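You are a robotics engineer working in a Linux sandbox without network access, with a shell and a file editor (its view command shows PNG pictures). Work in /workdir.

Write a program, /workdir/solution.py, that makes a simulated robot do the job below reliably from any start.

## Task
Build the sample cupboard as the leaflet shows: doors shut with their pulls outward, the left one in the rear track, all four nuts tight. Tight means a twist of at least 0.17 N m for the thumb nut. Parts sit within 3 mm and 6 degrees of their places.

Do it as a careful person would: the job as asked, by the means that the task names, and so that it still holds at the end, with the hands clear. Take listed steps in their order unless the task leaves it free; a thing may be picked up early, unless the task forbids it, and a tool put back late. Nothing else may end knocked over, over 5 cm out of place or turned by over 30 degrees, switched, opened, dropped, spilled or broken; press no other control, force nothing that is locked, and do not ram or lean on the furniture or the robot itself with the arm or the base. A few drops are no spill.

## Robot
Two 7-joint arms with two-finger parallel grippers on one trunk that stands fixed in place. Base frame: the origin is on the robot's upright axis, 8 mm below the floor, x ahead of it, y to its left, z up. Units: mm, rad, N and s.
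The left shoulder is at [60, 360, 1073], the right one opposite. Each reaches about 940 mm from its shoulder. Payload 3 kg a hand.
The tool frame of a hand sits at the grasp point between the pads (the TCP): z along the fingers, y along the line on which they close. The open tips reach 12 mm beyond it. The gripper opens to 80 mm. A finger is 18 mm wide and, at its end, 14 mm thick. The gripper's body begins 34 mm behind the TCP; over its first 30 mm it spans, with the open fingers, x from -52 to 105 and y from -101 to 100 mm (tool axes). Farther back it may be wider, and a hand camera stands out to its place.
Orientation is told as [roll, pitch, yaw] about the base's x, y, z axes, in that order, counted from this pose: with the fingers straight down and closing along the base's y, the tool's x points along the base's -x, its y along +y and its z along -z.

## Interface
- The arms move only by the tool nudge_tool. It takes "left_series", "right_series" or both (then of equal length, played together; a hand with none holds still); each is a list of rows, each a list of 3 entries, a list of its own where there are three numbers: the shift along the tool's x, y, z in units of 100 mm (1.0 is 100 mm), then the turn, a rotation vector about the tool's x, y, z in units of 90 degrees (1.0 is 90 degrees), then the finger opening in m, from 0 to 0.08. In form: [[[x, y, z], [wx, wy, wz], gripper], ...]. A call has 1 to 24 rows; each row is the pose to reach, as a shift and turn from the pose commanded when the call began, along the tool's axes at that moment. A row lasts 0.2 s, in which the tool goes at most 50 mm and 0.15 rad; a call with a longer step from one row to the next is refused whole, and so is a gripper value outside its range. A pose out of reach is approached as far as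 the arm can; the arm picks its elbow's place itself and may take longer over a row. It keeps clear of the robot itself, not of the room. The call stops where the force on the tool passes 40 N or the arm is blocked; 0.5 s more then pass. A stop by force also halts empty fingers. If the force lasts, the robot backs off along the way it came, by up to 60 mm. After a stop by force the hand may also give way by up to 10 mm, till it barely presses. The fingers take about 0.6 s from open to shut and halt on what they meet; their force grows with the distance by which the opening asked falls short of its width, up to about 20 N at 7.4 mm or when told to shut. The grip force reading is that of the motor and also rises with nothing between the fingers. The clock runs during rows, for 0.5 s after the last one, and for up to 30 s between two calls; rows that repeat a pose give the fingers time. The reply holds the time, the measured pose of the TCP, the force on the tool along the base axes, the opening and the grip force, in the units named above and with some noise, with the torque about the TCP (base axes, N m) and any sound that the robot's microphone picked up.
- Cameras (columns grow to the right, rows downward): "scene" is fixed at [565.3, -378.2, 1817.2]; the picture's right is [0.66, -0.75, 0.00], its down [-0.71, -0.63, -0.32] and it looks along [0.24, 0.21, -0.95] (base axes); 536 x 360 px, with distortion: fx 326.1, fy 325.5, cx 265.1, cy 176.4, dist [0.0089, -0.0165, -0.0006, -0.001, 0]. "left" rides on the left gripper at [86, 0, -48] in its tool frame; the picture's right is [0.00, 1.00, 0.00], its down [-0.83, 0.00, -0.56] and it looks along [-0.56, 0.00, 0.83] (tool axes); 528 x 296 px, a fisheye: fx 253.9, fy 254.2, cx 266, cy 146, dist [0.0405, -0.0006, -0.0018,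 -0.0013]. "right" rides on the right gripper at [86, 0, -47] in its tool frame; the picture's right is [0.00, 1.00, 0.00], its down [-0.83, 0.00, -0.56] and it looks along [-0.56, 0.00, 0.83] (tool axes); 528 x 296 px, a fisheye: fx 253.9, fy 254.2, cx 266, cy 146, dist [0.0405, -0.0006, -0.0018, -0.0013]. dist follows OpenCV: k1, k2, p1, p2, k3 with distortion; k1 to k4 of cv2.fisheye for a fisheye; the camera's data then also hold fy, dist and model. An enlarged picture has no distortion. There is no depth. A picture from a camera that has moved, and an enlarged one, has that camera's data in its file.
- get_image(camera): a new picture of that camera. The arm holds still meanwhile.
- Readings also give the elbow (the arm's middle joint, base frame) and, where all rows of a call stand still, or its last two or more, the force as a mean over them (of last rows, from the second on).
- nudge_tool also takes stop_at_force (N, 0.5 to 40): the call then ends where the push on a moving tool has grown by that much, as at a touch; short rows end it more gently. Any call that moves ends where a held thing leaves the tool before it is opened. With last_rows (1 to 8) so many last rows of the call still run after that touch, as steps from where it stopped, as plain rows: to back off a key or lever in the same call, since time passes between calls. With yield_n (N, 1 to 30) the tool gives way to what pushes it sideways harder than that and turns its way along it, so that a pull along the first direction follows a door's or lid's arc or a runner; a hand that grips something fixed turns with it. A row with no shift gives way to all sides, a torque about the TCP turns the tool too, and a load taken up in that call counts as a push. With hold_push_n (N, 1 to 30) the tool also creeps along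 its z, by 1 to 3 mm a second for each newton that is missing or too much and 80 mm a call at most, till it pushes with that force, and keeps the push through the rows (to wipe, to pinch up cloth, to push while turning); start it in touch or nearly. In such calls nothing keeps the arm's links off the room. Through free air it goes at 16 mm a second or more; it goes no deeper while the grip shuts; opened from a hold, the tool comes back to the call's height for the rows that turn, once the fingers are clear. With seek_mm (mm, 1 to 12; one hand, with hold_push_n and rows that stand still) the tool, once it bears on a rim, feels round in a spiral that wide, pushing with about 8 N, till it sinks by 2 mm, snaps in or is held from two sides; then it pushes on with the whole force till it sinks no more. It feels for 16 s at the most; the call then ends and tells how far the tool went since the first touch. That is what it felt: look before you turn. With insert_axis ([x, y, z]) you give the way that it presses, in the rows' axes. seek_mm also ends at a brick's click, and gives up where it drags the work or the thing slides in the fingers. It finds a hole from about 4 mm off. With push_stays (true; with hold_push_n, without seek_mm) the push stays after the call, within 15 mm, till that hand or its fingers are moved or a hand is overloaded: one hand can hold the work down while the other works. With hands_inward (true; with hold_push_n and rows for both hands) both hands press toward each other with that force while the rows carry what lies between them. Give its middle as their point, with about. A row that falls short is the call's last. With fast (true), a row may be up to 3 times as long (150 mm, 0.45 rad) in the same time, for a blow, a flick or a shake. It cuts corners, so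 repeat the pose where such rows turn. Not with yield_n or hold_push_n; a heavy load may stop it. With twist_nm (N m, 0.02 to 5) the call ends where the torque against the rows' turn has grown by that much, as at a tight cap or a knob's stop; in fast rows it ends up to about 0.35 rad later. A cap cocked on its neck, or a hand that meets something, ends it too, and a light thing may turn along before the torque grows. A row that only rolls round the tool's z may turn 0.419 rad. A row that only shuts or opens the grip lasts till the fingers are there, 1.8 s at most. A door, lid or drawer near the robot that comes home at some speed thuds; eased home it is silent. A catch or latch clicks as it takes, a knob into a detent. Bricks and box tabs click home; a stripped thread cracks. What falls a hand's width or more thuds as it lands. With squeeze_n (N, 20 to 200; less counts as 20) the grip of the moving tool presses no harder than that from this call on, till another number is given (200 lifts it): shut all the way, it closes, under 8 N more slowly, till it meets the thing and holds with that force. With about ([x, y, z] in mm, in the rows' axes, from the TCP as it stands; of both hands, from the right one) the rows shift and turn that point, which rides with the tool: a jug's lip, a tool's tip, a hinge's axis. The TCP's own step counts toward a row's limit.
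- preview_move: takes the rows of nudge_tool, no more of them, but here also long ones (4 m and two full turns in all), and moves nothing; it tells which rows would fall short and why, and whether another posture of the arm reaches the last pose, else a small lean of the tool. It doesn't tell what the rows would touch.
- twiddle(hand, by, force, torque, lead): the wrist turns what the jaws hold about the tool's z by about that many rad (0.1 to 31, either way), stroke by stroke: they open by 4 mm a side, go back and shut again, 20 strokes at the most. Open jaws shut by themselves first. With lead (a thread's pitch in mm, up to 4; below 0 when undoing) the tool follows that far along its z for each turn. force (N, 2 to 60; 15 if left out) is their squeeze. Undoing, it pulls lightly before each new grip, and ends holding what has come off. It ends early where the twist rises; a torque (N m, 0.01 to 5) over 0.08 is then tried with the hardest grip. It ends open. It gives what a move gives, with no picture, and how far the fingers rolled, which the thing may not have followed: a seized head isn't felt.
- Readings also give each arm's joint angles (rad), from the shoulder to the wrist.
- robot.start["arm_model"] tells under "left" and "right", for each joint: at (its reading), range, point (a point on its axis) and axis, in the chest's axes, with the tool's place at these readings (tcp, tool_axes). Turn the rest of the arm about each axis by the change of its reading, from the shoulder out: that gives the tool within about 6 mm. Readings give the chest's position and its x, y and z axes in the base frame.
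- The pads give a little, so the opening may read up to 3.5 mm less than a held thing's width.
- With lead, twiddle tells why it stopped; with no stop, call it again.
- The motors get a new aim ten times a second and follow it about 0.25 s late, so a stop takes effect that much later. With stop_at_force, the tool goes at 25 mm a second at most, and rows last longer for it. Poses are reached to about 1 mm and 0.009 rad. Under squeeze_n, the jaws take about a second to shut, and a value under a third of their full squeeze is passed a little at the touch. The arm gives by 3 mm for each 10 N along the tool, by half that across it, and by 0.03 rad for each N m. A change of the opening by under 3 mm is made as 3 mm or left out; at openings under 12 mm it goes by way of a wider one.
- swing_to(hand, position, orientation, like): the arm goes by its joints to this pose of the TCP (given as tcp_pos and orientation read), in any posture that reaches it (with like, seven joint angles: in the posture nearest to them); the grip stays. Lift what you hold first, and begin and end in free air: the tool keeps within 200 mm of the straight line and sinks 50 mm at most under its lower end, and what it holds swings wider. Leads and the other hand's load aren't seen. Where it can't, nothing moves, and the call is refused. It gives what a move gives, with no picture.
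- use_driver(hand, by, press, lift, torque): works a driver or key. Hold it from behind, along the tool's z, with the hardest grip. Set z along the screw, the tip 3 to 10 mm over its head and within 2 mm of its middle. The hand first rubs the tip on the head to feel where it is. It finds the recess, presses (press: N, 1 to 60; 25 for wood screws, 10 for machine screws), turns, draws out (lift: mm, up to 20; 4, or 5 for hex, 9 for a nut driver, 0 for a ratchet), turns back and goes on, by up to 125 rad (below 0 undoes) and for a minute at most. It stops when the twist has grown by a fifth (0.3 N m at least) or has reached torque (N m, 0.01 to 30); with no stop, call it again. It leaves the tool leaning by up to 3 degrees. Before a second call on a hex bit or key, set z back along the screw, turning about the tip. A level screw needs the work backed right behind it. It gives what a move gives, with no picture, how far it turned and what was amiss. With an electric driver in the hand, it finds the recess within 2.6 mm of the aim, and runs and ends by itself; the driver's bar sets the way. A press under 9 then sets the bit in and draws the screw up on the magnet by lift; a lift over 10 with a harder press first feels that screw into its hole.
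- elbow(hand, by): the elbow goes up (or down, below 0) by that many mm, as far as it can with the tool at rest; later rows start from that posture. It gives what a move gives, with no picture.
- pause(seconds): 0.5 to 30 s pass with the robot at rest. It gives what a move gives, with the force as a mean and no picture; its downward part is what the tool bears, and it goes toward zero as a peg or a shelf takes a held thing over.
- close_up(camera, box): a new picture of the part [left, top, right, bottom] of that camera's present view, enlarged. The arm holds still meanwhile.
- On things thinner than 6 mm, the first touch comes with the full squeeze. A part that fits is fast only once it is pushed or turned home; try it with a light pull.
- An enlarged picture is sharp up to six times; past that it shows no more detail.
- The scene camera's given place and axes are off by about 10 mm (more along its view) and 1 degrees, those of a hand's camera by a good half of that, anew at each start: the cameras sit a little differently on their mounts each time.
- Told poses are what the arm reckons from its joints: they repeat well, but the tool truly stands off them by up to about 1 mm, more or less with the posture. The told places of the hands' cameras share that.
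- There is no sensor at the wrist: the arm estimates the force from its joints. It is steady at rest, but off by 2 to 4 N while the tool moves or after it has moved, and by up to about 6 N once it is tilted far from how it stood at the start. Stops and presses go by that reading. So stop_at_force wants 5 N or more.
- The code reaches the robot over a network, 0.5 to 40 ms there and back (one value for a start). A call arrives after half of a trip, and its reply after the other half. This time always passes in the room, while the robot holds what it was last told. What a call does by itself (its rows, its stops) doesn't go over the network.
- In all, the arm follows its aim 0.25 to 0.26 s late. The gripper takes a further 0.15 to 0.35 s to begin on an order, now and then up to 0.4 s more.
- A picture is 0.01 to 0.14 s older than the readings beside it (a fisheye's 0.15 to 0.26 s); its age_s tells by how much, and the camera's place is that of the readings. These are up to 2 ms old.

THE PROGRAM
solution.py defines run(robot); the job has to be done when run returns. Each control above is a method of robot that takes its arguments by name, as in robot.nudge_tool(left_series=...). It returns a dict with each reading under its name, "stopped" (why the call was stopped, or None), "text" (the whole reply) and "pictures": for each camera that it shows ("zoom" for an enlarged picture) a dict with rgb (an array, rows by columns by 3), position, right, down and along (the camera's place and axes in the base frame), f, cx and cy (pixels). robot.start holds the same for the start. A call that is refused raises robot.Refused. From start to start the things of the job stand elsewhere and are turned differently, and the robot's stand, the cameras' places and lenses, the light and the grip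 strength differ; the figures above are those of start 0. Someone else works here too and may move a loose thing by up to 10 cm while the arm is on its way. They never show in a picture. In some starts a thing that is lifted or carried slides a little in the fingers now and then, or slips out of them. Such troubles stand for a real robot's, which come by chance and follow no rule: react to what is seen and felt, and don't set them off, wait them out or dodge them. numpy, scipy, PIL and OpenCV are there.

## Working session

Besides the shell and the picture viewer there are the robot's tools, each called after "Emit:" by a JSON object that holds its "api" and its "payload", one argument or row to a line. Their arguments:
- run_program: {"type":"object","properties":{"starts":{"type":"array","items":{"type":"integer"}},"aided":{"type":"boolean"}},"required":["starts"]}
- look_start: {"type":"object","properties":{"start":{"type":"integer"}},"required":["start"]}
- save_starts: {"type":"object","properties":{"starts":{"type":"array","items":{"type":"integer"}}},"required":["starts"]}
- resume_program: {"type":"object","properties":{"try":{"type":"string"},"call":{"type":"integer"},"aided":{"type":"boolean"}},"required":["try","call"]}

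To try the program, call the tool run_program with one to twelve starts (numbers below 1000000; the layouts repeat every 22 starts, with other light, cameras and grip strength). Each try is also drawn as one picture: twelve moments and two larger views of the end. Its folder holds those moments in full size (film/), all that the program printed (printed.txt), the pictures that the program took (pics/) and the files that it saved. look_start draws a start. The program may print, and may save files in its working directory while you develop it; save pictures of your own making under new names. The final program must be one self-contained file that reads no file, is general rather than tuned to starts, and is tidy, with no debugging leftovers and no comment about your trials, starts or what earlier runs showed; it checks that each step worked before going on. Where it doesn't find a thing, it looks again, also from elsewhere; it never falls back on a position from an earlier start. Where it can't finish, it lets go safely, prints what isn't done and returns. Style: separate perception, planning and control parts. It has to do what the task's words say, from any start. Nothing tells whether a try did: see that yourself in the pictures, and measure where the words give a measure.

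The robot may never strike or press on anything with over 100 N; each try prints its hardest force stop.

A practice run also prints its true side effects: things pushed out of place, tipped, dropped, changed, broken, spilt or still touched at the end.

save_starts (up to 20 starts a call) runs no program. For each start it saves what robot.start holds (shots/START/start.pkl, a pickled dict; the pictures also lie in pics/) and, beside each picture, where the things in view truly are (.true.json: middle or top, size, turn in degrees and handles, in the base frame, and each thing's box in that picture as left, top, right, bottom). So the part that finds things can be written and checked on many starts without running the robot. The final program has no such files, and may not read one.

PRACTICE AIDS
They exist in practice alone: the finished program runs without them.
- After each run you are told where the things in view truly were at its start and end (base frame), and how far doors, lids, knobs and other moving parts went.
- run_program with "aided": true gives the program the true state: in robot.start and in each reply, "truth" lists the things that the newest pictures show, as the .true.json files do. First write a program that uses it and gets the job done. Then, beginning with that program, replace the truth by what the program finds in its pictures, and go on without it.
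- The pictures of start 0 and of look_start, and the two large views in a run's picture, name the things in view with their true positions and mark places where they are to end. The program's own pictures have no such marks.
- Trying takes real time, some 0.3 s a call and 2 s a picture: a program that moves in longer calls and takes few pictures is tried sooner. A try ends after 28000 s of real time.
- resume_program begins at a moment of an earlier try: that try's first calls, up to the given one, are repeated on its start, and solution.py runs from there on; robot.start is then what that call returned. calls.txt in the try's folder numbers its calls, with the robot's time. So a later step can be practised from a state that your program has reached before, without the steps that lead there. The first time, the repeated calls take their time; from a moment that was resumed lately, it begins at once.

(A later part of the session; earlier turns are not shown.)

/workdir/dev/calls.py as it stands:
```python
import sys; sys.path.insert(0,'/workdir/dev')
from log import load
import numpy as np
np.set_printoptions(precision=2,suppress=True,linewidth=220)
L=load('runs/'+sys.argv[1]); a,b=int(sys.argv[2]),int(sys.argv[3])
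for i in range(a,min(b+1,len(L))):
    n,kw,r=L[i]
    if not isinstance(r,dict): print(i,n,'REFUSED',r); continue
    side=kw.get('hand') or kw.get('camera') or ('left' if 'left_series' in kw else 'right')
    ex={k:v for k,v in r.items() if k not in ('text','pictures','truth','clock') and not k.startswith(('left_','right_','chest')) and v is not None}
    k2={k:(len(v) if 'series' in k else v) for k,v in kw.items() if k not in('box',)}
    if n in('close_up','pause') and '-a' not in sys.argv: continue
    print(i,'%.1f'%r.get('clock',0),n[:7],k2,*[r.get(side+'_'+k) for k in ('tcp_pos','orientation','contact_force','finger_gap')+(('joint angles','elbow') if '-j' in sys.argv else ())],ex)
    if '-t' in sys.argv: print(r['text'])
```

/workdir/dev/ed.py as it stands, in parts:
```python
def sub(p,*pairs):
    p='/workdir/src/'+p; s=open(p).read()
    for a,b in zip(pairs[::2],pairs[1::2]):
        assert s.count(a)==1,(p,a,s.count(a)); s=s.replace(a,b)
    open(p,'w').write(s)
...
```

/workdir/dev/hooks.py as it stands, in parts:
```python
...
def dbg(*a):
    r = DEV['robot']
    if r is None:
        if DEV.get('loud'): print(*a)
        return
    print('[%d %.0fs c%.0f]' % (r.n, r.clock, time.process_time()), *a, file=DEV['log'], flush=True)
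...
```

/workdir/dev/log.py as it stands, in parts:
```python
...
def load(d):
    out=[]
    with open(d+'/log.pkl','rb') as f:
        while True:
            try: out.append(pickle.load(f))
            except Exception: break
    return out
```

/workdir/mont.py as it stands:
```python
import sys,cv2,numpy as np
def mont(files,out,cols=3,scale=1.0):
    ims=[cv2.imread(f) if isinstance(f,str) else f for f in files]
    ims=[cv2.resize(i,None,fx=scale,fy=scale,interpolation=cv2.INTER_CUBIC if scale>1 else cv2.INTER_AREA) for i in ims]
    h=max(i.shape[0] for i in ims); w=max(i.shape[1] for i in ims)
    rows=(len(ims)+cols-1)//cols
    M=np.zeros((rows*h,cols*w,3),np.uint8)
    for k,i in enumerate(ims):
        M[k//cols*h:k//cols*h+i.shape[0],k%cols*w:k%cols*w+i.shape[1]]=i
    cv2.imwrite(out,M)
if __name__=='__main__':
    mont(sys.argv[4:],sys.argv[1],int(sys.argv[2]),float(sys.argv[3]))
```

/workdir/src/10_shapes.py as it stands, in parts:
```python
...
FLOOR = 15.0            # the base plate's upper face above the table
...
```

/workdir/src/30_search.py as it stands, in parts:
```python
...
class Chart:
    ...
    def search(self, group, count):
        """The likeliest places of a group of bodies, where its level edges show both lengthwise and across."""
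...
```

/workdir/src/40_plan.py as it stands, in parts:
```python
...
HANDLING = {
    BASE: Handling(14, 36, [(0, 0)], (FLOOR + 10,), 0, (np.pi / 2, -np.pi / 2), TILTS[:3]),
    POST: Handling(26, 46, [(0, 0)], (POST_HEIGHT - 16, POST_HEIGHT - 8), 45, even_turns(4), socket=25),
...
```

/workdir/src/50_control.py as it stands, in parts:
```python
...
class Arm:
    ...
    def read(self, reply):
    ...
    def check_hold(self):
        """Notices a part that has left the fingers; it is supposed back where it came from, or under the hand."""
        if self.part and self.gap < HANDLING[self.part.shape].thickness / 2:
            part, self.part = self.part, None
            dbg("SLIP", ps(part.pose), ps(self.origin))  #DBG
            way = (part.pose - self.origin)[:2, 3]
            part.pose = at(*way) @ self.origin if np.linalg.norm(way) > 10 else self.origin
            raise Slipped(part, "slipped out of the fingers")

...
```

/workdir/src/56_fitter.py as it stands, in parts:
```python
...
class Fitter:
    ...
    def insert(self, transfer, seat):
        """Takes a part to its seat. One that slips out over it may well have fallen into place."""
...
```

```bash
cd /workdir && grep -h "TROUBLE.*slipped" runs/0{09,16,18,24,30}_*/dbg.txt /dev/null | wc -l; for r in $(ls runs | grep -E "^0(09|16|18|24|30)"); do W=110 dev/d $r "TROUBLE.*slipped" | sed "s/^/$r /; s/slipped out of the fingers//; s/TROUBLE//"; done; ls runs/030_start155/v | tail -22 | tr '\n' ' '; python3 dev/calls.py 030_start155 531 535 -t 2>&1 | cut -c1-220 | head -12; python3 mont.py /tmp/a.png 3 0.6 runs/030_start155/v/05{37,38,46,47,54,55}_zoom.png 2>&1 | tail -1
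```

```text
11
016_start141 419  the side panel  fit_one>insert>take>move>follow
016_start141 473  the divider  fit_one>insert>take>move>follow
018_start144 568  the shelf  advance>fill>insert>present>go><genexpr>>try_to_go>travel>fol
018_start144 584  the shelf  advance>fill>insert>present>go><genexpr>>try_to_go>travel>fol
018_start144 651  the door  advance>fill>insert>present>go><genexpr>>try_to_go>travel>foll
018_start152 127  the thumb nut  advance>make_room>put_aside>set_down>go_over>go><genexpr>
024_start141 577  the shelf  advance>fill>insert>present>go><genexpr>>try_to_go>travel>fol
024_start152 90  the thumb nut  advance>make_room>put_aside>take>rise>move>follow><genexpr
030_start155 130  the thumb nut  advance>make_room>put_aside>shift>set_down>go_over>go><ge
030_start163 483  the side panel  advance>fill>insert>take>move>follow><genexpr>>_drive>ch
030_start164 176  the shelf  advance>make_room>put_aside>shift>take>move>follow><genexpr>>
0480_zoom.png 0481_zoom.png 0485_zoom.png 0486_zoom.png 0487_zoom.png 0491_zoom.png 0498_zoom.png 0499_zoom.png 0512_zoom.png 0524_zoom.png 0525_zoom.png 0529_zoom.png 0530_zoom.png 0531_zoom.png 0537_zoom.png 0538_zoom.png 0546_zoom.png 0547_zoom.png 0554_zoom.png 0555_zoom.png 0569_zoom.png 0576_zoom.png 532 748.7 nudge_t {'left_series': 1} [569.5, -43.0, 983.1] [0.0, 0.002, -0.092] [-0.5, 1.4, -0.1] 7.9 {"left joints allow a turn about the tool's z of": [4.712, -1.396]}
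clock: 748.7
left_tcp_pos: [569.5, -43.0, 983.1]
left_orientation: [0.0, 0.002, -0.092]
left_contact_force: [-0.5, 1.4, -0.1]
left_moment: [-0.16, -0.12, -0.01]
left_finger_gap: 7.9
left_grip_force: 26.0
left_joint angles: [0.387, 0.408, 0.318, 1.765, -0.148, 0.995, 0.668]
left_elbow: [232.9, 261.0, 1332.0]
right_tcp_pos: [689.2, -203.2, 1088.8]
right_orientation: [0.0, -0.3, 2.803]
```

View /tmp/a.png

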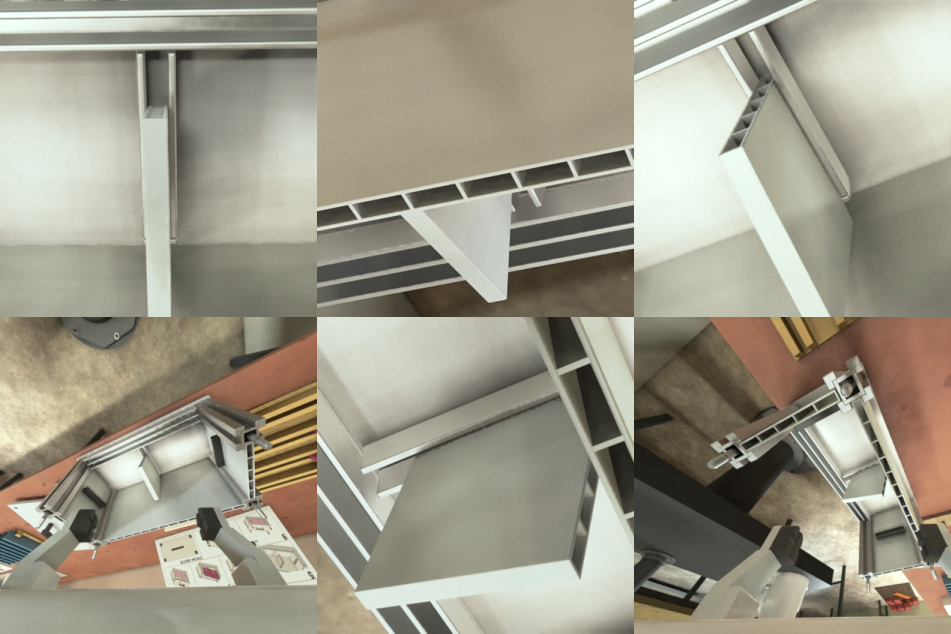

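```bash
cd /workdir && cat dev/calls.py; cat dev/log.py; python3 dev/calls.py 030_start160 203 213 | cut -c1-230; echo; python3 dev/calls.py 030_start164 197 200 | cut -c1-230;  python3 dev/calls.py 030_start164 215 218 | cut -c1-230; W=150 dev/d 030_start164 | awk '$1>=176 && $1<=240'
```

```text
import sys; sys.path.insert(0,'/workdir/dev')
from log import load
import numpy as np
np.set_printoptions(precision=2,suppress=True,linewidth=220)
L=load('runs/'+sys.argv[1]); a,b=int(sys.argv[2]),int(sys.argv[3])
for i in range(a,min(b+1,len(L))):
    n,kw,r=L[i]
    if not isinstance(r,dict): print(i,n,'REFUSED',r); continue
    side=kw.get('hand') or kw.get('camera') or ('left' if 'left_series' in kw else 'right')
    ex={k:v for k,v in r.items() if k not in ('text','pictures','truth','clock') and not k.startswith(('left_','right_','chest')) and v is not None}
    k2={k:(len(v) if 'series' in k else v) for k,v in kw.items() if k not in('box',)}
    if n in('close_up','pause') and '-a' not in sys.argv: continue
    print(i,'%.1f'%r.get('clock',0),n[:7],k2,*[r.get(side+'_'+k) for k in ('tcp_pos','orientation','contact_force','finger_gap')+(('joint angles','elbow') if '-j' in sys.argv else ())],ex)
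    if '-t' in sys.argv: print(r['text'])
"""dev only: record every call, and load a record again"""
import pickle, glob, cv2, time, copy, os, numpy as np
class Logged:
    def __init__(s, robot):
        s._r=robot; s.Refused=robot.Refused; s.start=robot.start; s._f=open('log.pkl','wb'); s.n=0; s.clock=0; s.truth=None
        os.makedirs('v',exist_ok=True); s._put('start',{},robot.start)
    def _put(s,name,kw,r):
        if isinstance(r,dict):
            r=dict(r); r['pictures']={c:{k:v for k,v in p.items() if k!='rgb'} for c,p in r.get('pictures',{}).items()}
        pickle.dump((name,kw,r),s._f); s._f.flush()
    def __getattr__(s,name):
        if name.startswith('_'): raise AttributeError(name)
        f=getattr(s._r,name)
        def g(**kw):
            s.n+=1
            try: r=f(**kw)
            except s.Refused as e:
                s._put(name,kw,str(e)); raise
            s.clock=r.get('clock',s.clock)
            for c,p in r.get('pictures',{}).items():
                p['file']=os.path.abspath('v/%04d_%s.png'%(s.n,c)); cv2.imwrite(p['file'],np.asarray(p['rgb'],np.uint8)[:,:,::-1])
            if r.get('truth'): s.truth=r['truth']
            s._put(name,kw,r); return r
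        return g
def load(d):
    out=[]
    with open(d+'/log.pkl','rb') as f:
        while True:
            try: out.append(pickle.load(f))
            except Exception: break
    return out
203 371.5 nudge_t {'left_series': 1} [607.8, 161.2, 823.0] [-0.003, 0.15, 0.155] [1.0, -0.6, 1.3] 36.4 {"left joints allow a turn about the tool's z of": [4.712, -2.094]}
204 373.8 nudge_t {'left_series': 9, 'stop_at_force': 12.0} [607.9, 161.4, 778.6] [-0.002, 0.15, 0.155] [0.8, 0.4, 1.9] 36.4 {"left joints allow a turn about the tool's z of": [4.712, -2.094]}
205 375.5 nudge_t {'left_series': 3} [607.9, 162.4, 778.8] [0.0, 0.15, 0.157] [0.2, 3.0, 3.9] 14.8 {"left joints allow a turn about the tool's z of": [4.712, -2.094]}
206 376.2 nudge_t {'left_series': 1} [607.9, 162.4, 778.8] [0.0, 0.15, 0.157] [0.1, 3.2, 3.9] 14.8 {"left joints allow a turn about the tool's z of": [4.712, -2.094]}
207 380.7 nudge_t {'left_series': 20, 'stop_at_force': 24.0} [516.0, 133.7, 778.7] [-0.002, 0.145, 0.155] [4.6, 1.1, 1.8] 14.8 {"left joints allow a turn about the tool's z of": [4.887, -2.269]}
208 382.4 nudge_t {'left_series': 6, 'stop_at_force': 24.0} [488.4, 124.8, 778.5] [-0.002, 0.145, 0.155] [4.0, 1.6, 0.6] 14.8 {"left joints allow a turn about the tool's z of": [4.887, -2.094]}
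209 383.9 nudge_t {'left_series': 3} [486.9, 123.8, 778.5] [0.0, 0.145, 0.155] [0.9, 0.9, 4.1] 28.0 {"left joints allow a turn about the tool's z of": [4.887, -2.094]}
210 384.6 nudge_t {'left_series': 2} [486.4, 124.1, 778.6] [0.0, 0.147, 0.155] [0.2, 0.8, 2.4] 28.0 {'stopped': 'stopped in row 1 (left hand): the force on the tool passed its limit at 44 N (the readings are from after the stop); 
211 385.7 nudge_t {'left_series': 3} [486.8, 124.0, 778.7] [0.0, 0.145, 0.157] [0.2, 0.4, 1.5] 28.0 {"left joints allow a turn about the tool's z of": [4.887, -2.094], 'stops so far': '1, the hardest at 44 N'}
212 386.6 nudge_t {'left_series': 2} [486.2, 124.4, 802.0] [0.0, 0.145, 0.155] [1.4, -0.3, -0.2] 28.0 {"left joints allow a turn about the tool's z of": [4.887, -2.094], 'stops so far': '1, the hardest at 44 N'}
213 387.7 nudge_t {'right_series': 3} [309.9, -279.9, 1183.4] [0.0, 0.002, 0.0] [-2.0, -0.9, 2.8] 41.7 {"right joints allow a turn about the tool's z of": [2.967, -5.236], 'stops so far': '1, the hardest at 44 N'}

198 326.7 nudge_t {'left_series': 1} [649.9, 156.1, 822.8] [0.0, 0.154, 0.168] [0.5, 0.8, -1.3] 35.5 {"left joints allow a turn about the tool's z of": [4.538, -2.094], 'stops so far': '2, the hardest at 40 N'}
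199 329.7 nudge_t {'left_series': 10, 'stop_at_force': 12.0} [649.2, 156.5, 778.0] [0.0, 0.154, 0.168] [-0.4, 0.9, -0.9] 35.5 {'stopped': 'stopped in row 10 (left hand): the force on the tool passed its limit at 40 N (the readings
200 330.8 nudge_t {'left_series': 3} [649.4, 156.5, 778.3] [0.0, 0.154, 0.168] [-0.3, 1.1, -1.0] 35.5 {"left joints allow a turn about the tool's z of": [4.538, -2.094], 'stops so far': '3, the hardest at 40 N'}
216 366.8 nudge_t {'left_series': 1} [649.7, 156.9, 822.9] [0.0, 0.155, 0.164] [0.1, 0.3, -1.0] 35.5 {"left joints allow a turn about the tool's z of": [4.538, -2.094], 'stops so far': '3, the hardest at 40 N'}
217 369.5 nudge_t {'left_series': 9, 'stop_at_force': 12.0} [650.0, 156.5, 778.1] [0.0, 0.154, 0.164] [-0.8, 0.0, -0.9] 35.5 {'stopped': 'stopped in row 9 (left hand): the force on the tool passed its limit at 40 N (the readings a
218 370.6 nudge_t {'left_series': 3} [649.9, 156.6, 778.1] [0.0, 0.155, 0.164] [-1.3, 0.2, -1.5] 35.5 {"left joints allow a turn about the tool's z of": [4.538, -2.094], 'stops so far': '4, the hardest at 40 N'}
176 SLIP (802.0 152.3 788.0|0.004 0.005 y-76.28) (802.0 152.7 747.9|0.004 0.000 y-76.23)
176 TROUBLE the shelf slipped out of the fingers advance>make_room>put_aside>shift>take>move>follow><genexpr>>_drive>check_hold
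182 station left 225 3.3 14
184 candidate shelf (795.3 151.7 748.2|0.004 0.001 y-76.95) 0.89
184 candidate shelf (795.4 151.9 748.3|-0.003 0.000 y103.08) 0.91
184 candidate shelf (801.4 123.9 747.6|0.004 -0.001 y-76.86) 0.29
184 candidate shelf (455.7 214.5 747.8|-0.004 -0.000 y104.06) 0.15
184 candidate shelf (954.6 163.4 747.9|-0.004 -0.000 y108.94) 0.0
184 candidate shelf (801.4 126.1 748.3|-0.003 0.001 y103.20) 0.33
184 candidate shelf (795.4 151.9 748.4|-0.003 0.000 y103.10) 0.9
184 candidate shelf (418.9 203.6 747.9|-0.004 0.000 y100.42) 0.29
184 found shelf (802.0 152.7 747.9|0.004 0.000 y-76.23) (795.4 151.9 748.3|-0.003 0.000 y103.08)
184 workplace (648.5 155.7 748.8|0.000 0.000 y-80.43) (549.0 116.4 748.8|0.000 0.000 y-76.42)
186 station left 120 1.7 21
188 rests (707.4 -143.9 748.8|0.000 0.000 y13.19) 0.71 0.55 1.6
188 measured thumb nut 0.71 [-0.56 2.39 0.46 -0.01 0.05 -0.]
189 rests (782.5 601.3 749.5|0.000 -0.000 y-166.81) 0.66 0.49 1.6
189 measured thumb nut 0.66 [0.34 1.65 0.78 -0.37 0.06 -0.]
189 take base left 0.2 (0.0 0.4 27.5|0.000 0.149 y90.00) 0
197 measured base 0.83 [-0.3 0.39 0.42 -2. -2.52 -2.8]
199 TROUBLE the fingers met something over the base advance>make_room>draw_base>grasp
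203 workplace (648.9 156.1 749.2|0.002 0.003 y-80.59) (548.6 116.7 749.2|0.001 0.003 y-76.58)
207 station left 165 1.0 21
209 rests (782.6 599.6 750.3|0.000 -0.001 y-166.81) 0.69 0.5 3.1
209 measured thumb nut 0.69 [-0.58 -0.32 0.56 -0.3 -0.04 -0.]
209 take base left 0.2 (0.0 0.4 27.5|0.000 0.149 y90.00) 0
215 measured base 0.83 [-0.08 -0.15 0.09 -1.5 0.59 0.96]
217 TROUBLE the fingers met something over the base advance>make_room>draw_base>grasp
221 workplace (648.7 156.1 749.3|0.003 0.002 y-80.54) (548.7 116.8 749.3|0.003 0.003 y-76.53)
225 station left 165 1.0 21
227 rests (783.1 600.0 750.9|0.000 -0.001 y-166.81) 0.69 0.52 3.1
227 measured thumb nut 0.69 [0.1 0.72 0.19 -0.3 -0.04 0.]
227 take base left 0.2 (0.0 0.4 27.5|0.000 0.149 y90.00) 0
233 measured base 0.83 [0.25 0.21 -0.38 -0.58 -0.97 -0.45]
238 gripped 14.8 [-1.4 -0.1 -3.2]
```

```bash
cd /workdir && cat > dev/stops.py <<'E'
import sys,glob,re; sys.path.insert(0,'/workdir/dev')
from log import load
for d in sorted(glob.glob('/workdir/runs/'+sys.argv[1])):
    L=load(d); D=[(int(l[1:].split()[0]),l.split('] ',1)[1].strip()) for l in open(d+'/dbg.txt') if re.match(r'\[\d+ \d+s',l)]
    for i,(n,kw,r) in enumerate(L):
        if isinstance(r,dict) and r.get('stopped') and ('passed its limit' in r['stopped'] or 'blocked' in r['stopped']):
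            s=kw.get('hand') or ('left' if 'left_series' in kw else 'right')
            print(d[-12:],i,{k:(len(v) if 'series' in k else v) for k,v in kw.items() if k not in('like','orientation','position')},r['stopped'][11:18],r[s+'_tcp_pos'],r[s+'_contact_force'],'|',([t for k,t in D if k<i and t.startswith('take')] or [''])[-1][:18],'|',([t for k,t in D if k>=i] or [''])[0][:40])
E
python3 dev/stops.py '030*'; W=130 dev/d 030_start164 | awk '$1>=490 && $1<=545' | head -40
```

```text
030_start157 160 {'left_series': 3} row 1 ( [697.2, 224.0, 760.6] [-0.4, -1.7, 0.2] | take base left 0.2 | gripped 15.0 [-1.2 -1.3  0.2]
030_start157 165 {'left_series': 3} row 2 ( [585.5, 198.1, 760.3] [-0.4, -0.6, 1.8] | take base left 0.2 | == front left post
030_start159 168 {'right_series': 20, 'stop_at_force': 24.0} row 3 ( [572.5, -191.9, 761.4] [-2.1, 1.3, 1.9] | take base right 0. | aside (721.2 -264.2 732.2|-0.001 0.002 y
030_start160 210 {'left_series': 2} row 1 ( [486.4, 124.1, 778.6] [0.2, 0.8, 2.4] | take base left 0.3 | TROUBLE the left hand can't rise advance
030_start161 174 {'left_series': 3} row 1 ( [629.6, 81.3, 772.7] [0.6, -0.6, 0.3] | take base left 0.2 | gripped 14.8 [0.  1.6 1.8]
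030_start161 177 {'left_series': 20, 'stop_at_force': 24.0} row 2 ( [626.8, 80.6, 771.5] [-1.2, -1.4, 0.4] | take base left 0.2 | == front left post
030_start164 165 {'left_series': 20, 'stop_at_force': 24.0} row 4 ( [648.9, 155.8, 778.0] [-1.0, -0.4, -0.6] | take base left 0.2 | aside (800.0 152.0 748.8|0.000 0.000 y-7
030_start164 166 {'left_series': 3} row 2 ( [649.8, 156.2, 778.1] [-0.5, 0.1, -0.2] | take base left 0.2 | aside (800.0 152.0 748.8|0.000 0.000 y-7
030_start164 199 {'left_series': 10, 'stop_at_force': 12.0} row 10  [649.2, 156.5, 778.0] [-0.4, 0.9, -0.9] | take base left 0.2 | TROUBLE the fingers met something over t
030_start164 217 {'left_series': 9, 'stop_at_force': 12.0} row 9 ( [650.0, 156.5, 778.1] [-0.8, 0.0, -0.9] | take base left 0.2 | TROUBLE the fingers met something over t
030_start164 236 {'left_series': 3} row 1 ( [649.9, 156.1, 778.9] [-1.1, 0.7, -3.3] | take base left 0.2 | gripped 14.8 [-1.4 -0.1 -3.2]
030_start165 142 {'left_series': 3} row 1 ( [655.2, 216.0, 775.2] [0.4, -1.3, 3.8] | take base left 0.2 | gripped 14.7 [-2.2  2.3  1.4]
030_start165 145 {'left_series': 20, 'stop_at_force': 24.0} row 17  [583.4, 212.9, 775.2] [-0.7, -0.4, 0.9] | take base left 0.2 | == front left post
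492 align [-3.24 1.45] [2.03 -1.15]
495 align [-2.07 0.3] [3.03 -1.48]
498 align [-0.16 -0.13] [3.21 -1.18]
499 enter [-0.6 -0.6] 3.8 [3.4 0.8 0.9]
503 align [4.44 -0.83] [-2.47 0.09]
506 align [0.2 0.34] [-2.34 0.22]
507 enter [0.6 -0.6] 3.5 [-2.6 -0.8 1.3]
511 align [-2.52 1.18] [1.59 -1.09]
514 align [-0.75 0.1] [1.89 -0.97]
517 align [-0.56 -0.04] [1.99 -0.95]
519 enter [-0.6 0.6] 3.6 [1.9 -1.4 -1.4]
520 TROUBLE lower
525 station left 300 1.7 11
530 station left 225 1.8 10
534 tracked 0.86 [1.24 -2.62 0.21 -1.61 0.53 -13.83]
534 adjusted 0.74 0.83 [0.08 0.63 -0.08 -1.79 0.18 -1.61]
534 held [2.69 0.26 -16.75 6.09 -17.92 -2.95]
534 facing False
537 align [0.26 0.03] [0.42 -0.2]
538 enter [0 0] -6.3 [0. -0.8 0.1]
543 align [1.25 0.2] [-0.56 -0.4]
```

```bash
cd /workdir && python3 dev/stops.py '024*' | cut -c1-200; python3 - <<'E'
import sys; sys.path.insert(0,'/workdir/dev')
from log import load
L=load('runs/030_start157')
for i in range(158,167):
    n,kw,r=L[i]; print(i,r['clock'],r['left_tcp_pos'],r['left_contact_force'],r['left_moment'],r['left_finger_gap'],r['left_grip_force'],r['stopped'], r.get('sound'))
print(L[160][2]['text'][-600:])
L=load('runs/030_start159')
for i in range(164,171):
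    n,kw,r=L[i]; print(i,r['clock'],r['right_tcp_pos'],r['right_orientation'],r['right_contact_force'],r['right_moment'],r['right_finger_gap'],r['stopped'])
E
grep -h "take base" runs/030*/dbg.txt | cut -c1-100
```

```text
158 227.0 [696.9, 223.8, 804.5] [-0.3, -1.6, 0.6] [0.14, -0.13, -0.08] 35.6 0.0 None None
159 229.3 [696.9, 223.6, 760.4] [0.0, -2.6, 4.1] [0.21, 0.14, -0.08] 35.6 0.2 None None
160 230.3 [697.2, 224.0, 760.6] [-0.4, -1.7, 0.2] [0.14, 0.15, -0.11] 29.7 0.5 stopped in row 1 (left hand): the force on the tool passed its limit at 40 N (the readings are from after the stop); the commanded pose is now the measured one None
161 231.5 [697.3, 223.9, 760.4] [-1.2, -1.0, 0.2] [0.4, -0.02, 0.01] 14.7 44.0 None None
162 232.2 [697.3, 223.9, 760.4] [-1.2, -1.3, 0.2] [-0.16, 0.02, -0.25] 15.0 44.0 None None
163 236.7 [599.1, 201.5, 760.5] [1.0, -1.2, 0.6] [0.41, 0.09, -0.24] 15.0 43.6 None None
164 237.9 [585.5, 198.3, 760.2] [0.0, -0.6, 0.2] [0.62, -0.05, -0.06] 14.7 44.0 None None
165 238.8 [585.5, 198.1, 760.3] [-0.4, -0.6, 1.8] [0.13, 0.11, -0.07] 27.7 0.1 stopped in row 2 (left hand): the force on the tool passed its limit at 40 N (the readings are from after the stop); the commanded pose is now the measured one None
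166 239.8 [584.8, 197.7, 790.2] [-1.4, -1.2, -0.2] [0.22, -0.1, -0.24] 27.7 0.1 None None
4, -0.7]
right_mean force: [-1.15, 1.33, -0.69]
right_moment: [-0.09, -0.16, -0.01]
right_finger_gap: 80.1
right_grip_force: 0.0
right_joint angles: [0.337, -0.962, -0.017, 2.569, -0.016, 1.534, 0.325]
right_elbow: [-139.9, -430.9, 1321.0]
left joints allow a turn about the tool's z of: [4.538, -2.094]
chest position: [-0.0, 0.0, 1073.0]
chest axes: [[1.0, 0.0, 0.0], [0.0, 1.0, 0.0], [0.0, 0.0, 1.0]]
stops so far: 1, the hardest at 40 N
stopped in row 1 (left hand): the force on the tool passed its limit at 40 N (the readings are from after the stop); the commanded pose is now the measured one
164 233.4 [577.2, -192.4, 804.2] [-0.006, 0.152, -0.209] [0.8, 0.2, -0.1] [-0.13, 0.13, 0.04] 36.3 None
165 236.0 [577.4, -192.5, 761.7] [-0.002, 0.15, -0.206] [-2.3, 0.2, 7.0] [-0.06, 0.12, 0.03] 35.6 None
166 237.5 [577.5, -193.6, 761.9] [-0.002, 0.148, -0.208] [-1.0, -1.2, 7.3] [-0.31, 0.22, -0.11] 14.9 None
167 238.2 [577.5, -193.6, 761.9] [-0.002, 0.148, -0.208] [-1.0, -1.1, 7.3] [-0.44, 0.17, -0.17] 14.9 None
168 239.3 [572.5, -191.9, 761.4] [0.0, 0.147, -0.206] [-2.1, 1.3, 1.9] [-0.28, -0.1, -0.08] 14.9 stopped in row 3 (right hand): the force on the tool passed its limit at 40 N (the readings are from after the stop); the commanded pose is now the measured one
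169 240.6 [572.7, -191.9, 761.5] [0.0, 0.147, -0.206] [-1.9, 1.5, 1.8] [-0.18, 0.04, 0.0] 27.9 None
170 241.7 [573.2, -192.0, 791.2] [0.0, 0.147, -0.206] [-0.1, 1.2, 0.4] [-0.32, -0.04, -0.07] 27.9 None
[171 270s c95] take base right 0.13 (0.0 0.0 27.5|0.000 0.000 y90.00) 0
[146 210s c54] take base left 0.2 (0.0 0.4 27.5|0.000 0.149 y90.00) 0
[178 279s c83] take base left 0.19 (0.0 0.0 27.5|0.000 0.000 y90.00) 0
[157 222s c54] take base right 0.4 (0.0 0.4 27.5|0.000 0.149 y90.00) 0
[194 357s c182] take base left 0.3 (0.0 0.4 27.5|0.000 0.149 y90.00) 0
[165 249s c58] take base left 0.22 (0.0 0.4 27.5|0.000 0.149 y90.00) 0
[158 249s c82] take base left 0.14 (0.0 0.0 27.5|0.000 0.000 y90.00) 0
[164 239s c51] take base right 0.06 (0.0 0.0 27.5|0.000 0.000 y90.00) 0
[152 235s c84] take base left 0.2 (0.0 0.4 27.5|0.000 0.149 y90.00) 0
[189 313s c117] take base left 0.2 (0.0 0.4 27.5|0.000 0.149 y90.00) 0
[209 357s c133] take base left 0.2 (0.0 0.4 27.5|0.000 0.149 y90.00) 0
[227 396s c149] take base left 0.2 (0.0 0.4 27.5|0.000 0.149 y90.00) 0
[135 196s c56] take base left 0.23 (0.0 0.4 27.5|0.000 0.149 y90.00) 0
```

```bash
cd /workdir && python3 - <<'E'
exec(open('/workdir/dev/ed.py').read())
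sub('40_plan.py','(FLOOR + 10,), 0,','(FLOOR + 12.5,), 0,')
import glob,re,collections,numpy as np
R=collections.defaultdict(list)
for f in glob.glob('runs/0[23][40]_*/dbg.txt'):
    t=None
    for l in open(f):
        m=re.search(r'take (.*) (left|right) \S+ \(.*\|(\S+) (\S+) y.*\) (\S+)',l)
        if m: t=(m[1],round(np.hypot(float(m[3]),float(m[4])),1),m[5])
        m=re.search(r'gripped (\S+) \[(.*)\]',l)
        if m and t[0] in('thumb nut','base','shelf','top'): R[t].append(float(m[2].split()[2]))
for k in sorted(R): print(k[0],k[1],k[2],len(R[k]),round(np.mean(R[k]),1),max(R[k]))
E
cat src/20_vision.py
```

```text
# ======================================================================
# Perception: fitting the shapes' edges to pictures
# ======================================================================

DIRECTIONS = 8      # edges are sorted into so many directions
NARROWING = ((6, (2.5, 2.5, 1.8, 1.3, 1.0)), (4, (1.2, 0.9, 0.7, 0.6, 0.6)))    # pixels: reach, widths


def camera_pose(picture):
    axes = np.array([picture["right"], picture["down"], picture["along"]]).T
    return pose(picture["position"], Rotation.from_matrix(axes).as_rotvec())


def unhidden(points, seen, eye, bodies, margin=0.8):
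    """Narrows seen down to the points that none of the bodies hides from eye."""
    for body in bodies:
        into, left = inverse(body.pose), np.flatnonzero(seen)
        seen[left] = ~body.shape.hides(apply(into, points[left]), apply(into, eye), margin)
    return seen


@dataclass(eq=False)
class Offset:
    """How a camera truly stands against the pose that is told for it."""
    pose: np.ndarray


class View:
    """A pinhole picture, with the pose of its camera and the arms that may show in it."""

    def __init__(self, picture, offset, arms=()):
        self.offset = offset
        self.arms = list(arms)
        self.told = camera_pose(picture)
        self.focal = picture["f"]
        self.centre = np.array([picture["cx"], picture["cy"]]) - 0.3
        self.image = cv2.GaussianBlur(np.asarray(picture["rgb"], np.float32), (0, 0), 0.6)
        self.size = np.array(self.image.shape[1::-1])
        self.noise = max(0.35, float(np.median(np.linalg.norm(
            self.image[::3, 2:] - self.image[::3, :-2], axis=2))) / 2)

    @property
    def pose(self):
        return self.told @ self.offset.pose

    def project(self, points):
        """Pixels and depths of points in the base frame."""
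        local = apply(inverse(self.pose), points)
        depth = local[..., 2]
        return local[..., :2] / np.maximum(depth, 1.0)[..., None] * self.focal + self.centre, depth

    def holds(self, pixels, depth):
        return (depth > 10) & ((pixels > 3) & (pixels < self.size - 4)).all(-1)

    def sees(self, points, bodies=()):
        """Which points are in the picture with no arm and none of the bodies before them."""
        return unhidden(points, self.holds(*self.project(points)), self.pose[:3, 3], [*self.arms, *bodies])

    def sample(self, pixels):
        """The colours at an array of pixels."""
        if not len(pixels):
            return np.zeros(np.shape(pixels)[:-1] + (3,))
        grid = np.asarray(pixels, np.float32).reshape(len(pixels), -1, 2)
        colours = cv2.remap(self.image, grid, None, cv2.INTER_CUBIC, borderMode=cv2.BORDER_REPLICATE)
        return colours.reshape(np.shape(pixels)[:-1] + (3,))

    def colours(self, points, bodies=()):
        """The colours of those points that are in sight."""
        return self.sample(self.project(points[self.sees(points, bodies)])[0])

    def on_plane(self, pixels, height):
        """Where the pixels' rays meet a level plane."""
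        camera = self.pose
        rays = np.c_[(pixels - self.centre) / self.focal, np.ones(len(pixels))] @ camera[:3, :3].T
        return camera[:2, 3] + rays[:, :2] * (camera[2, 3] - height) / np.maximum(-rays[:, 2:], 0.01)

    @cached_property
    def edges(self):
        """The picture's edge pixels and the angles of their normals."""
        dx, dy = cv2.Sobel(self.image, cv2.CV_32F, 1, 0), cv2.Sobel(self.image, cv2.CV_32F, 0, 1)
        xx, yy, xy = (dx * dx).sum(2), (dy * dy).sum(2), (dx * dy).sum(2)
        angle = 0.5 * np.arctan2(cv2.blur(2 * xy, (3, 3)), cv2.blur(xx - yy, (3, 3)))
        size, limit = np.sqrt(xx + yy), 8 * (1.5 + 2.5 * self.noise)
        rows, columns = np.nonzero(cv2.Canny(np.int16(size * np.cos(angle)), np.int16(size * np.sin(angle)),
                                             limit, 1.8 * limit, L2gradient=True))
        return np.c_[columns, rows], angle[rows, columns]

    @cached_property
    def edge_distances(self):
        return distance_maps(*self.edges, self.size)


def distance_maps(cells, angles, size):
    """For each direction, every cell's distance to the next edge whose normal points that way."""
    maps = np.ones((DIRECTIONS, size[1], size[0]), np.uint8)
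    for k, layer in enumerate(maps):
        columns, rows = cells[np.abs(wrap(angles - k * np.pi / DIRECTIONS, np.pi)) < 0.36].T
        layer[rows, columns] = 0
    return np.array([cv2.distanceTransform(layer, cv2.DIST_L2, 3).clip(0, 60) for layer in maps], np.float16)


def direction_of(normals):
    return np.round(np.arctan2(normals[:, 1], normals[:, 0]) * DIRECTIONS / np.pi).astype(int) % DIRECTIONS


class Outline:
    """The edge points of a body that a view should show."""

    def __init__(self, body, view, others=(), spacing=4.0):
        self.view = view
        eye = apply(inverse(body.pose), view.pose[:3, 3])
        local, tangents, numbers = body.shape.edges_from(eye)
        points = apply(body.pose, local)
        pixels, depth = view.project(points)
        run = view.project(apply(body.pose, local + tangents))[0] - pixels
        stride = np.linalg.norm(run, axis=1)
        keep = np.diff(np.floor(np.cumsum(stride.clip(0, spacing)) / spacing), prepend=-1) > 0
        keep &= view.holds(pixels, depth) & (stride * depth > 0.15 * view.focal)
        keep = np.flatnonzero(keep)
        keep = keep[~body.shape.hides(local[keep], eye, -0.1)]
        keep = keep[view.sees(points[keep], others)]
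        keep = keep[~self._crowded(pixels[keep], unit(run[keep]), numbers[keep], spacing)]
        self.points, self.pixels, self.numbers = points[keep], pixels[keep], numbers[keep]
        self.tangents = unit(run[keep])
        self.normals = self.tangents[:, ::-1] * (1, -1)
        self.scale = view.focal / depth[keep]
        self.roughness = body.shape.roughness * self.scale
        self.count = np.bincount(self.numbers)[self.numbers]

    def __len__(self):
        return len(self.points)

    @staticmethod
    def _crowded(pixels, tangents, numbers, spacing):
        """Points whose edge runs too close beside another one to be told from it."""
        crowded = np.zeros(len(pixels), bool)
        if len(pixels):
            a, b = cKDTree(pixels).query_pairs(spacing, output_type="ndarray").T
            gap = np.abs(((pixels[a] - pixels[b]) * tangents[a, ::-1] * (1, -1)).sum(1))
            clash = (numbers[a] != numbers[b]) & (np.abs((tangents[a] * tangents[b]).sum(1)) > 0.95)
            clash &= (gap > 0.7) & (gap < 2.0)
            crowded[np.where(numbers[a] > numbers[b], a, b)[clash]] = True
        return crowded

    def motion(self, frame):
        """Pixel shift of each point for a small step of the body along and about frame's axes."""
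        camera = self.view.pose
        slope = (self.pixels - self.view.centre) / self.view.focal
        per_mm = (camera[:3, :2].T - slope[:, :, None] * camera[:3, 2]) * self.scale[:, None, None]
        per_mm = per_mm @ frame[:3, :3]
        return np.concatenate([per_mm, np.cross(apply(inverse(frame), self.points)[:, None], per_mm)], axis=2)

    def find_edges(self, reach):
        """Looks across each point for the nearest contrasts: sets offsets and strengths."""
        across = np.arange(-reach - 1, reach + 1.1, 0.5)
        line = self.pixels[:, None] + across[:, None] * self.normals[:, None]
        profile = sum(self.view.sample(line + k * self.tangents[:, None]) for k in (-1.3, 0, 1.3)) / 3
        slope = np.linalg.norm(profile[:, 2:] - profile[:, :-2], axis=2)
        before, here, after = slope[:, :-2], slope[:, 1:-1], slope[:, 2:]
        peaks = np.where((here > before) & (here >= after), here, 0)
        place = across[2:-2] + 0.25 * (after - before) / np.maximum(2 * here - before - after, 1e-6)
        best = np.argsort(-peaks, axis=1)[:, :4]
        peaks = np.take_along_axis(peaks, best, 1)
        self.offsets = np.where(peaks > 0, np.take_along_axis(place, best, 1), 0)
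        self.strengths = peaks ** 2 / (peaks ** 2 + (1.2 + 2.5 * self.view.noise) ** 2)
        self.strengths *= np.sqrt(np.minimum(1, 3 * peaks / (peaks[:, :1] + 1e-6)))
        self.variance = 0.3 ** 2 + self.count * (0.15 ** 2 + (0.8 * self.roughness) ** 2) / 2

    def matches(self, shift, width):
        """With the points moved by shift pixels: the offsets to aim at and how sure each is."""
        width = np.hypot(width, self.roughness)[:, None]
        fits = self.strengths * np.exp(-0.5 * ((self.offsets - shift[:, None]) / width) ** 2)
        sharp = fits ** 3
        return (sharp * self.offsets).sum(1) / (sharp.sum(1) + 1e-30), fits.max(1)


@dataclass
class Fit:
    """A measured pose, and the share of the expected edges that was found there."""
    pose: np.ndarray
    score: float = 0.0


def solve_matches(outlines, slopes, sigma, done, widths):
    """The step of the unknowns that lays the outlines on their edges.

    slopes tell how the unknowns move each point across its edge; sigma is their
    spread before the measurement, and done the step that was taken already.
    """
    step = np.zeros(len(sigma))
    for width in widths:
        matrix, pull = np.diag(sigma ** -2.0), -done / sigma ** 2
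        for outline, slope in zip(outlines, slopes):
            aim, sure = outline.matches(slope @ step, width)
            weighted = slope.T * (sure / (sure + 0.15) / outline.variance)
            matrix, pull = matrix + weighted @ slope, pull + weighted @ aim
        step = np.linalg.solve(matrix, pull)
    return step


def measured_outlines(body, views, others, reach):
    outlines = [Outline(body, view, others) for view in views]
    outlines = [outline for outline in outlines if len(outline)]
    for outline in outlines:
        outline.find_edges(reach)
    return outlines


def across(outline, frame):
    return np.einsum("nk,nkj->nj", outline.normals, outline.motion(frame))


def share_found(outlines, shifts):
    """The share of the outlines that lies on edges; a few short ones don't count in full."""
    found = sum((o.matches(shift, 0.9)[1] * o.count ** -0.5).sum() for o, shift in zip(outlines, shifts))
    return float(found / max(10.0, sum((o.count ** -0.5).sum() for o in outlines)))


def refine(body, views, sigma, pivot, others, done):
    """Lays a body that the step done brings within a few pixels of its place exactly on the edges."""
    fixed = inverse(pivot) @ body.pose
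    for reach, widths in NARROWING:
        frame = stepped(pivot, done)
        outlines = measured_outlines(Body(body.shape, frame @ fixed), views, others, reach)
        slopes = [across(outline, frame) for outline in outlines]
        step = solve_matches(outlines, slopes, sigma, done, widths)
        done = step_between(pivot, stepped(frame, step))
    return Fit(stepped(pivot, done) @ fixed, share_found(outlines, [slope @ step for slope in slopes]))


def likely_steps(body, views, sigma, pivot, others, count):
    """Steps within about 2.5 sigma that bring the body's outline near edges of its direction."""
    random = np.random.default_rng(0)
    outlines = [outline for outline in (Outline(body, view, others, 6.0) for view in views) if len(outline)]
    if not outlines:
        return []
    tables = []
    for outline in outlines:
        chance = outline.count ** -0.5
        chosen = random.choice(len(outline), min(len(outline), 240 // len(outlines)), False, chance / chance.sum())
        tables.append((outline.view, outline.pixels[chosen], outline.motion(pivot)[chosen],
                       direction_of(outline.normals[chosen])))
    motion = np.concatenate([table[2] for table in tables]).reshape(-1, 6)
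    metric = 2 * motion.T @ motion / len(motion)

    def rate(steps, width):
        total = 0
        for view, pixels, slope, directions in tables:
            moved = pixels[:, :, None] + slope @ steps.T + 0.5
            x, y = (moved[:, k].clip(0, view.size[k] - 1).astype(int) for k in (0, 1))
            total += (1 / (1 + (np.float32(view.edge_distances[directions[:, None], y, x]) / width) ** 2)).sum(0)
        return 2 * total / len(motion) - 0.004 * ((steps / sigma) ** 2).sum(1)

    def distinct(steps, rates, apart, number):
        kept = []
        while len(kept) < number and rates.max() > -np.inf:
            kept.append(steps[rates.argmax()])
            change = steps - kept[-1]
            rates = np.where(((change @ metric) * change).sum(1) < apart ** 2, -np.inf, rates)
        return np.array(kept)

    width = max(2.0, np.sqrt(np.diag(metric) @ sigma ** 2) / 5)
    steps = np.vstack([np.zeros(6), random.normal(size=(3000, 6)) * sigma * random.uniform(0.2, 1.4, (3000, 1))])
    for number in (24, 16, 10, 6):
        steps = distinct(steps, rate(steps, width), 1.5 * width, number)
        root = np.linalg.cholesky(np.linalg.inv(np.diag(sigma ** -2.0) * 4 + metric * 2 / width ** 2))
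        steps = np.vstack([steps, np.repeat(steps, 70, 0) + random.normal(size=(70 * len(steps), 6)) @ root.T])
        width = max(1.3, width / 1.8)
    return distinct(steps, rate(steps, width), 4.0, count)


def locate(body, views, sigma, others=(), pivot=None):
    """Measures the pose of a body that is known to about sigma, along and about pivot's axes."""
    pivot = body.pose if pivot is None else pivot
    sigma, others = np.array(sigma, float), without(others, body)
    fits = [refine(body, views, sigma, pivot, others, step)
            for step in likely_steps(body, views, sigma, pivot, others, 3)]
    return max(fits, key=lambda fit: fit.score, default=Fit(body.pose))


def relocate(body, views, sigma, others, pivot=None):
    """As locate, for a body that now and then is a few times farther off."""
    near, far = (locate(body, views, np.multiply(sigma, factor), others, pivot) for factor in (1, 3))
    return far if far.score > near.score + 0.04 else near


def adjust(sightings, freedom, others=()):
    """Moves bodies and camera offsets together till all outlines lie on their edges.

    sightings are (body, views); freedom gives the sigma of each body or offset that may move.
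    """
    sigma = np.concatenate(list(freedom.values()), dtype=float)
    done = np.zeros(len(sigma))
    for reach, widths in NARROWING:
        outlines, slopes = [], []
        for body, views in sightings:
            for outline in measured_outlines(body, views, without(others, body), reach):
                effects = {body: across(outline, body.pose), outline.view.offset: -across(outline, outline.view.pose)}
                outlines.append(outline)
                slopes.append(np.hstack([effects.get(thing, 0 * effects[body]) for thing in freedom]))
        step = solve_matches(outlines, slopes, sigma, done, widths)
        done = done + step
        for thing, part in zip(freedom, step.reshape(-1, 6)):
            thing.pose = stepped(thing.pose, part)
    return share_found(outlines, [slope @ step for slope in slopes])


def reconcile(sightings, freedom, others=()):
    """As adjust, for cameras that may be many pixels off: each view is first searched alone."""
    sigma = np.concatenate(list(freedom.values()), dtype=float)
    equations = []
    for body, views in sightings:
        for view in views:
            fit = locate(body, [view], (7, 7, 7, 0.012, 0.012, 0.02), others)
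            outline = Outline(body, view, without(others, body))
            if fit.score > 0.4 and len(outline):
                effects = {body: outline.motion(body.pose), view.offset: -outline.motion(view.pose)}
                slope = np.dstack([effects.get(thing, 0 * effects[body]) for thing in freedom])
                aim = view.project(apply(fit.pose @ inverse(body.pose), outline.points))[0] - outline.pixels
                equations.append((slope.reshape(-1, len(sigma)), aim.ravel()))
    step = np.zeros(len(sigma))
    for _ in range(8):
        matrix, pull = np.diag(sigma ** -2.0), np.zeros(len(sigma))
        for slope, aim in equations:
            weight = 6 / (len(aim) + ((slope @ step - aim) ** 2).sum())
            matrix, pull = matrix + weight * slope.T @ slope, pull + weight * slope.T @ aim
        step = np.linalg.solve(matrix, pull)
    for thing, part in zip(freedom, step.reshape(-1, 6)):
        thing.pose = stepped(thing.pose, part)
    return adjust(sightings, freedom, others)

Traceback (most recent call last):
  File "<stdin>", line 11, in <module>
TypeError: 'NoneType' object is not subscriptable
```

```bash
cd /workdir && python3 - <<'E'
import glob,re,collections,numpy as np
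R=collections.defaultdict(list)
for f in glob.glob('runs/0[23][40]_*/dbg.txt'):
    t=None
    for l in open(f):
        m=re.search(r'take (.*) (left|right) \S+ \(.*\|(\S+) (\S+) y.*\) (\S+)',l)
        if m: t=(m[1],round(np.hypot(float(m[3]),float(m[4])),1),m[5])
        m=re.search(r'gripped (\S+) \[(.*)\]',l)
        if m and t and t[0] in('thumb nut','base','shelf','top'): R[t].append(float(m[2].split()[2]))
for k in sorted(R): print(k[0],k[1],k[2],len(R[k]),round(np.mean(R[k]),1),max(R[k]),end=' | ')
E
W=200 dev/d 018_start144 "SLIP|found"; python3 -c "import mujoco" ; python3 -c "import cv2; print(cv2.__version__, hasattr(cv2,'createLineSegmentDetector'))"
```

```text
base 0.0 0 13 2.4 11.4 | base 0.1 0 7 2.0 7.3 | shelf 0.0 0 14 2.1 5.0 | shelf 0.1 0 3 3.3 5.7 | shelf 0.1 4 2 0.2 1.3 | shelf 0.2 0 3 2.7 4.0 | shelf 0.2 4 2 -0.2 -0.2 | shelf 0.3 4 1 1.9 1.9 | thumb nut 0.0 0 100 0.5 3.0 | thumb nut 0.0 2 2 0.4 1.1 | thumb nut 0.0 4 3 0.9 2.6 | thumb nut 0.1 0 8 0.9 2.7 | thumb nut 0.1 2 28 0.8 2.8 | thumb nut 0.1 4 2 0.2 0.8 | thumb nut 0.3 2 7 0.2 0.8 | thumb nut 0.3 4 2 1.3 1.9 | thumb nut 0.4 2 1 -0.7 -0.7 | thumb nut 0.6 4 1 -0.2 -0.2 | top 0.0 0 12 0.9 2.7 | top 0.1 0 5 0.2 1.1 | top 0.3 0 1 2.0 2.0 | 568 SLIP (789.1 -69.3 938.7|-0.119 0.025 y-102.65) (864.5 -70.7 730.3|-0.011 0.001 y-101.76) stopped in row 7 (right hand): the held thing left the tool; the commanded pose is now the measured one
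584 SLIP (856.0 -74.6 926.4|-0.160 0.033 y-103.40) (861.4 -74.6 730.2|-0.012 -0.002 y-103.53) stopped in row 5 (right hand): the held thing left the tool; the commanded pose is now the measured one
600 found shelf (861.4 -74.6 730.2|-0.012 -0.002 y-103.53) (837.9 -94.6 730.6|0.012 0.000 y72.20)
651 SLIP (626.8 96.0 928.2|-0.001 -0.002 y-104.62) (742.0 307.2 739.2|-0.007 0.002 y-106.39) stopped in row 10 (left hand): the held thing left the tool; the commanded pose is now the measured one
712 found door (754.4 239.0 732.0|0.003 0.003 y-106.12) (642.0 -91.5 732.0|-0.002 -0.004 y76.12)
4.12.0 True
```

```bash
cd /workdir && python3 -c "import mujoco; print(mujoco.__version__)"; ls runs/018_start144/v | awk '$1>"0651" && $1<"0720"' | tr '\n' ' '; ls runs/018_start144/film
```

```text
3.10.0
0659_zoom.png 0667_zoom.png 0674_zoom.png 0680_zoom.png 0684_zoom.png 0696_zoom.png 0697_zoom.png 0698_zoom.png 0699_zoom.png 0700_zoom.png 0701_zoom.png 0702_zoom.png 0706_zoom.png 0707_zoom.png 0708_zoom.png 0709_zoom.png 0710_zoom.png 0711_zoom.png 0712_zoom.png 00_0s.png
01_35s.png
02_61s.png
03_107s.png
04_162s.png
05_230s.png
06_287s.png
07_398s.png
08_545s.png
09_712s.png
10_790s.png
11_895s.png
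```

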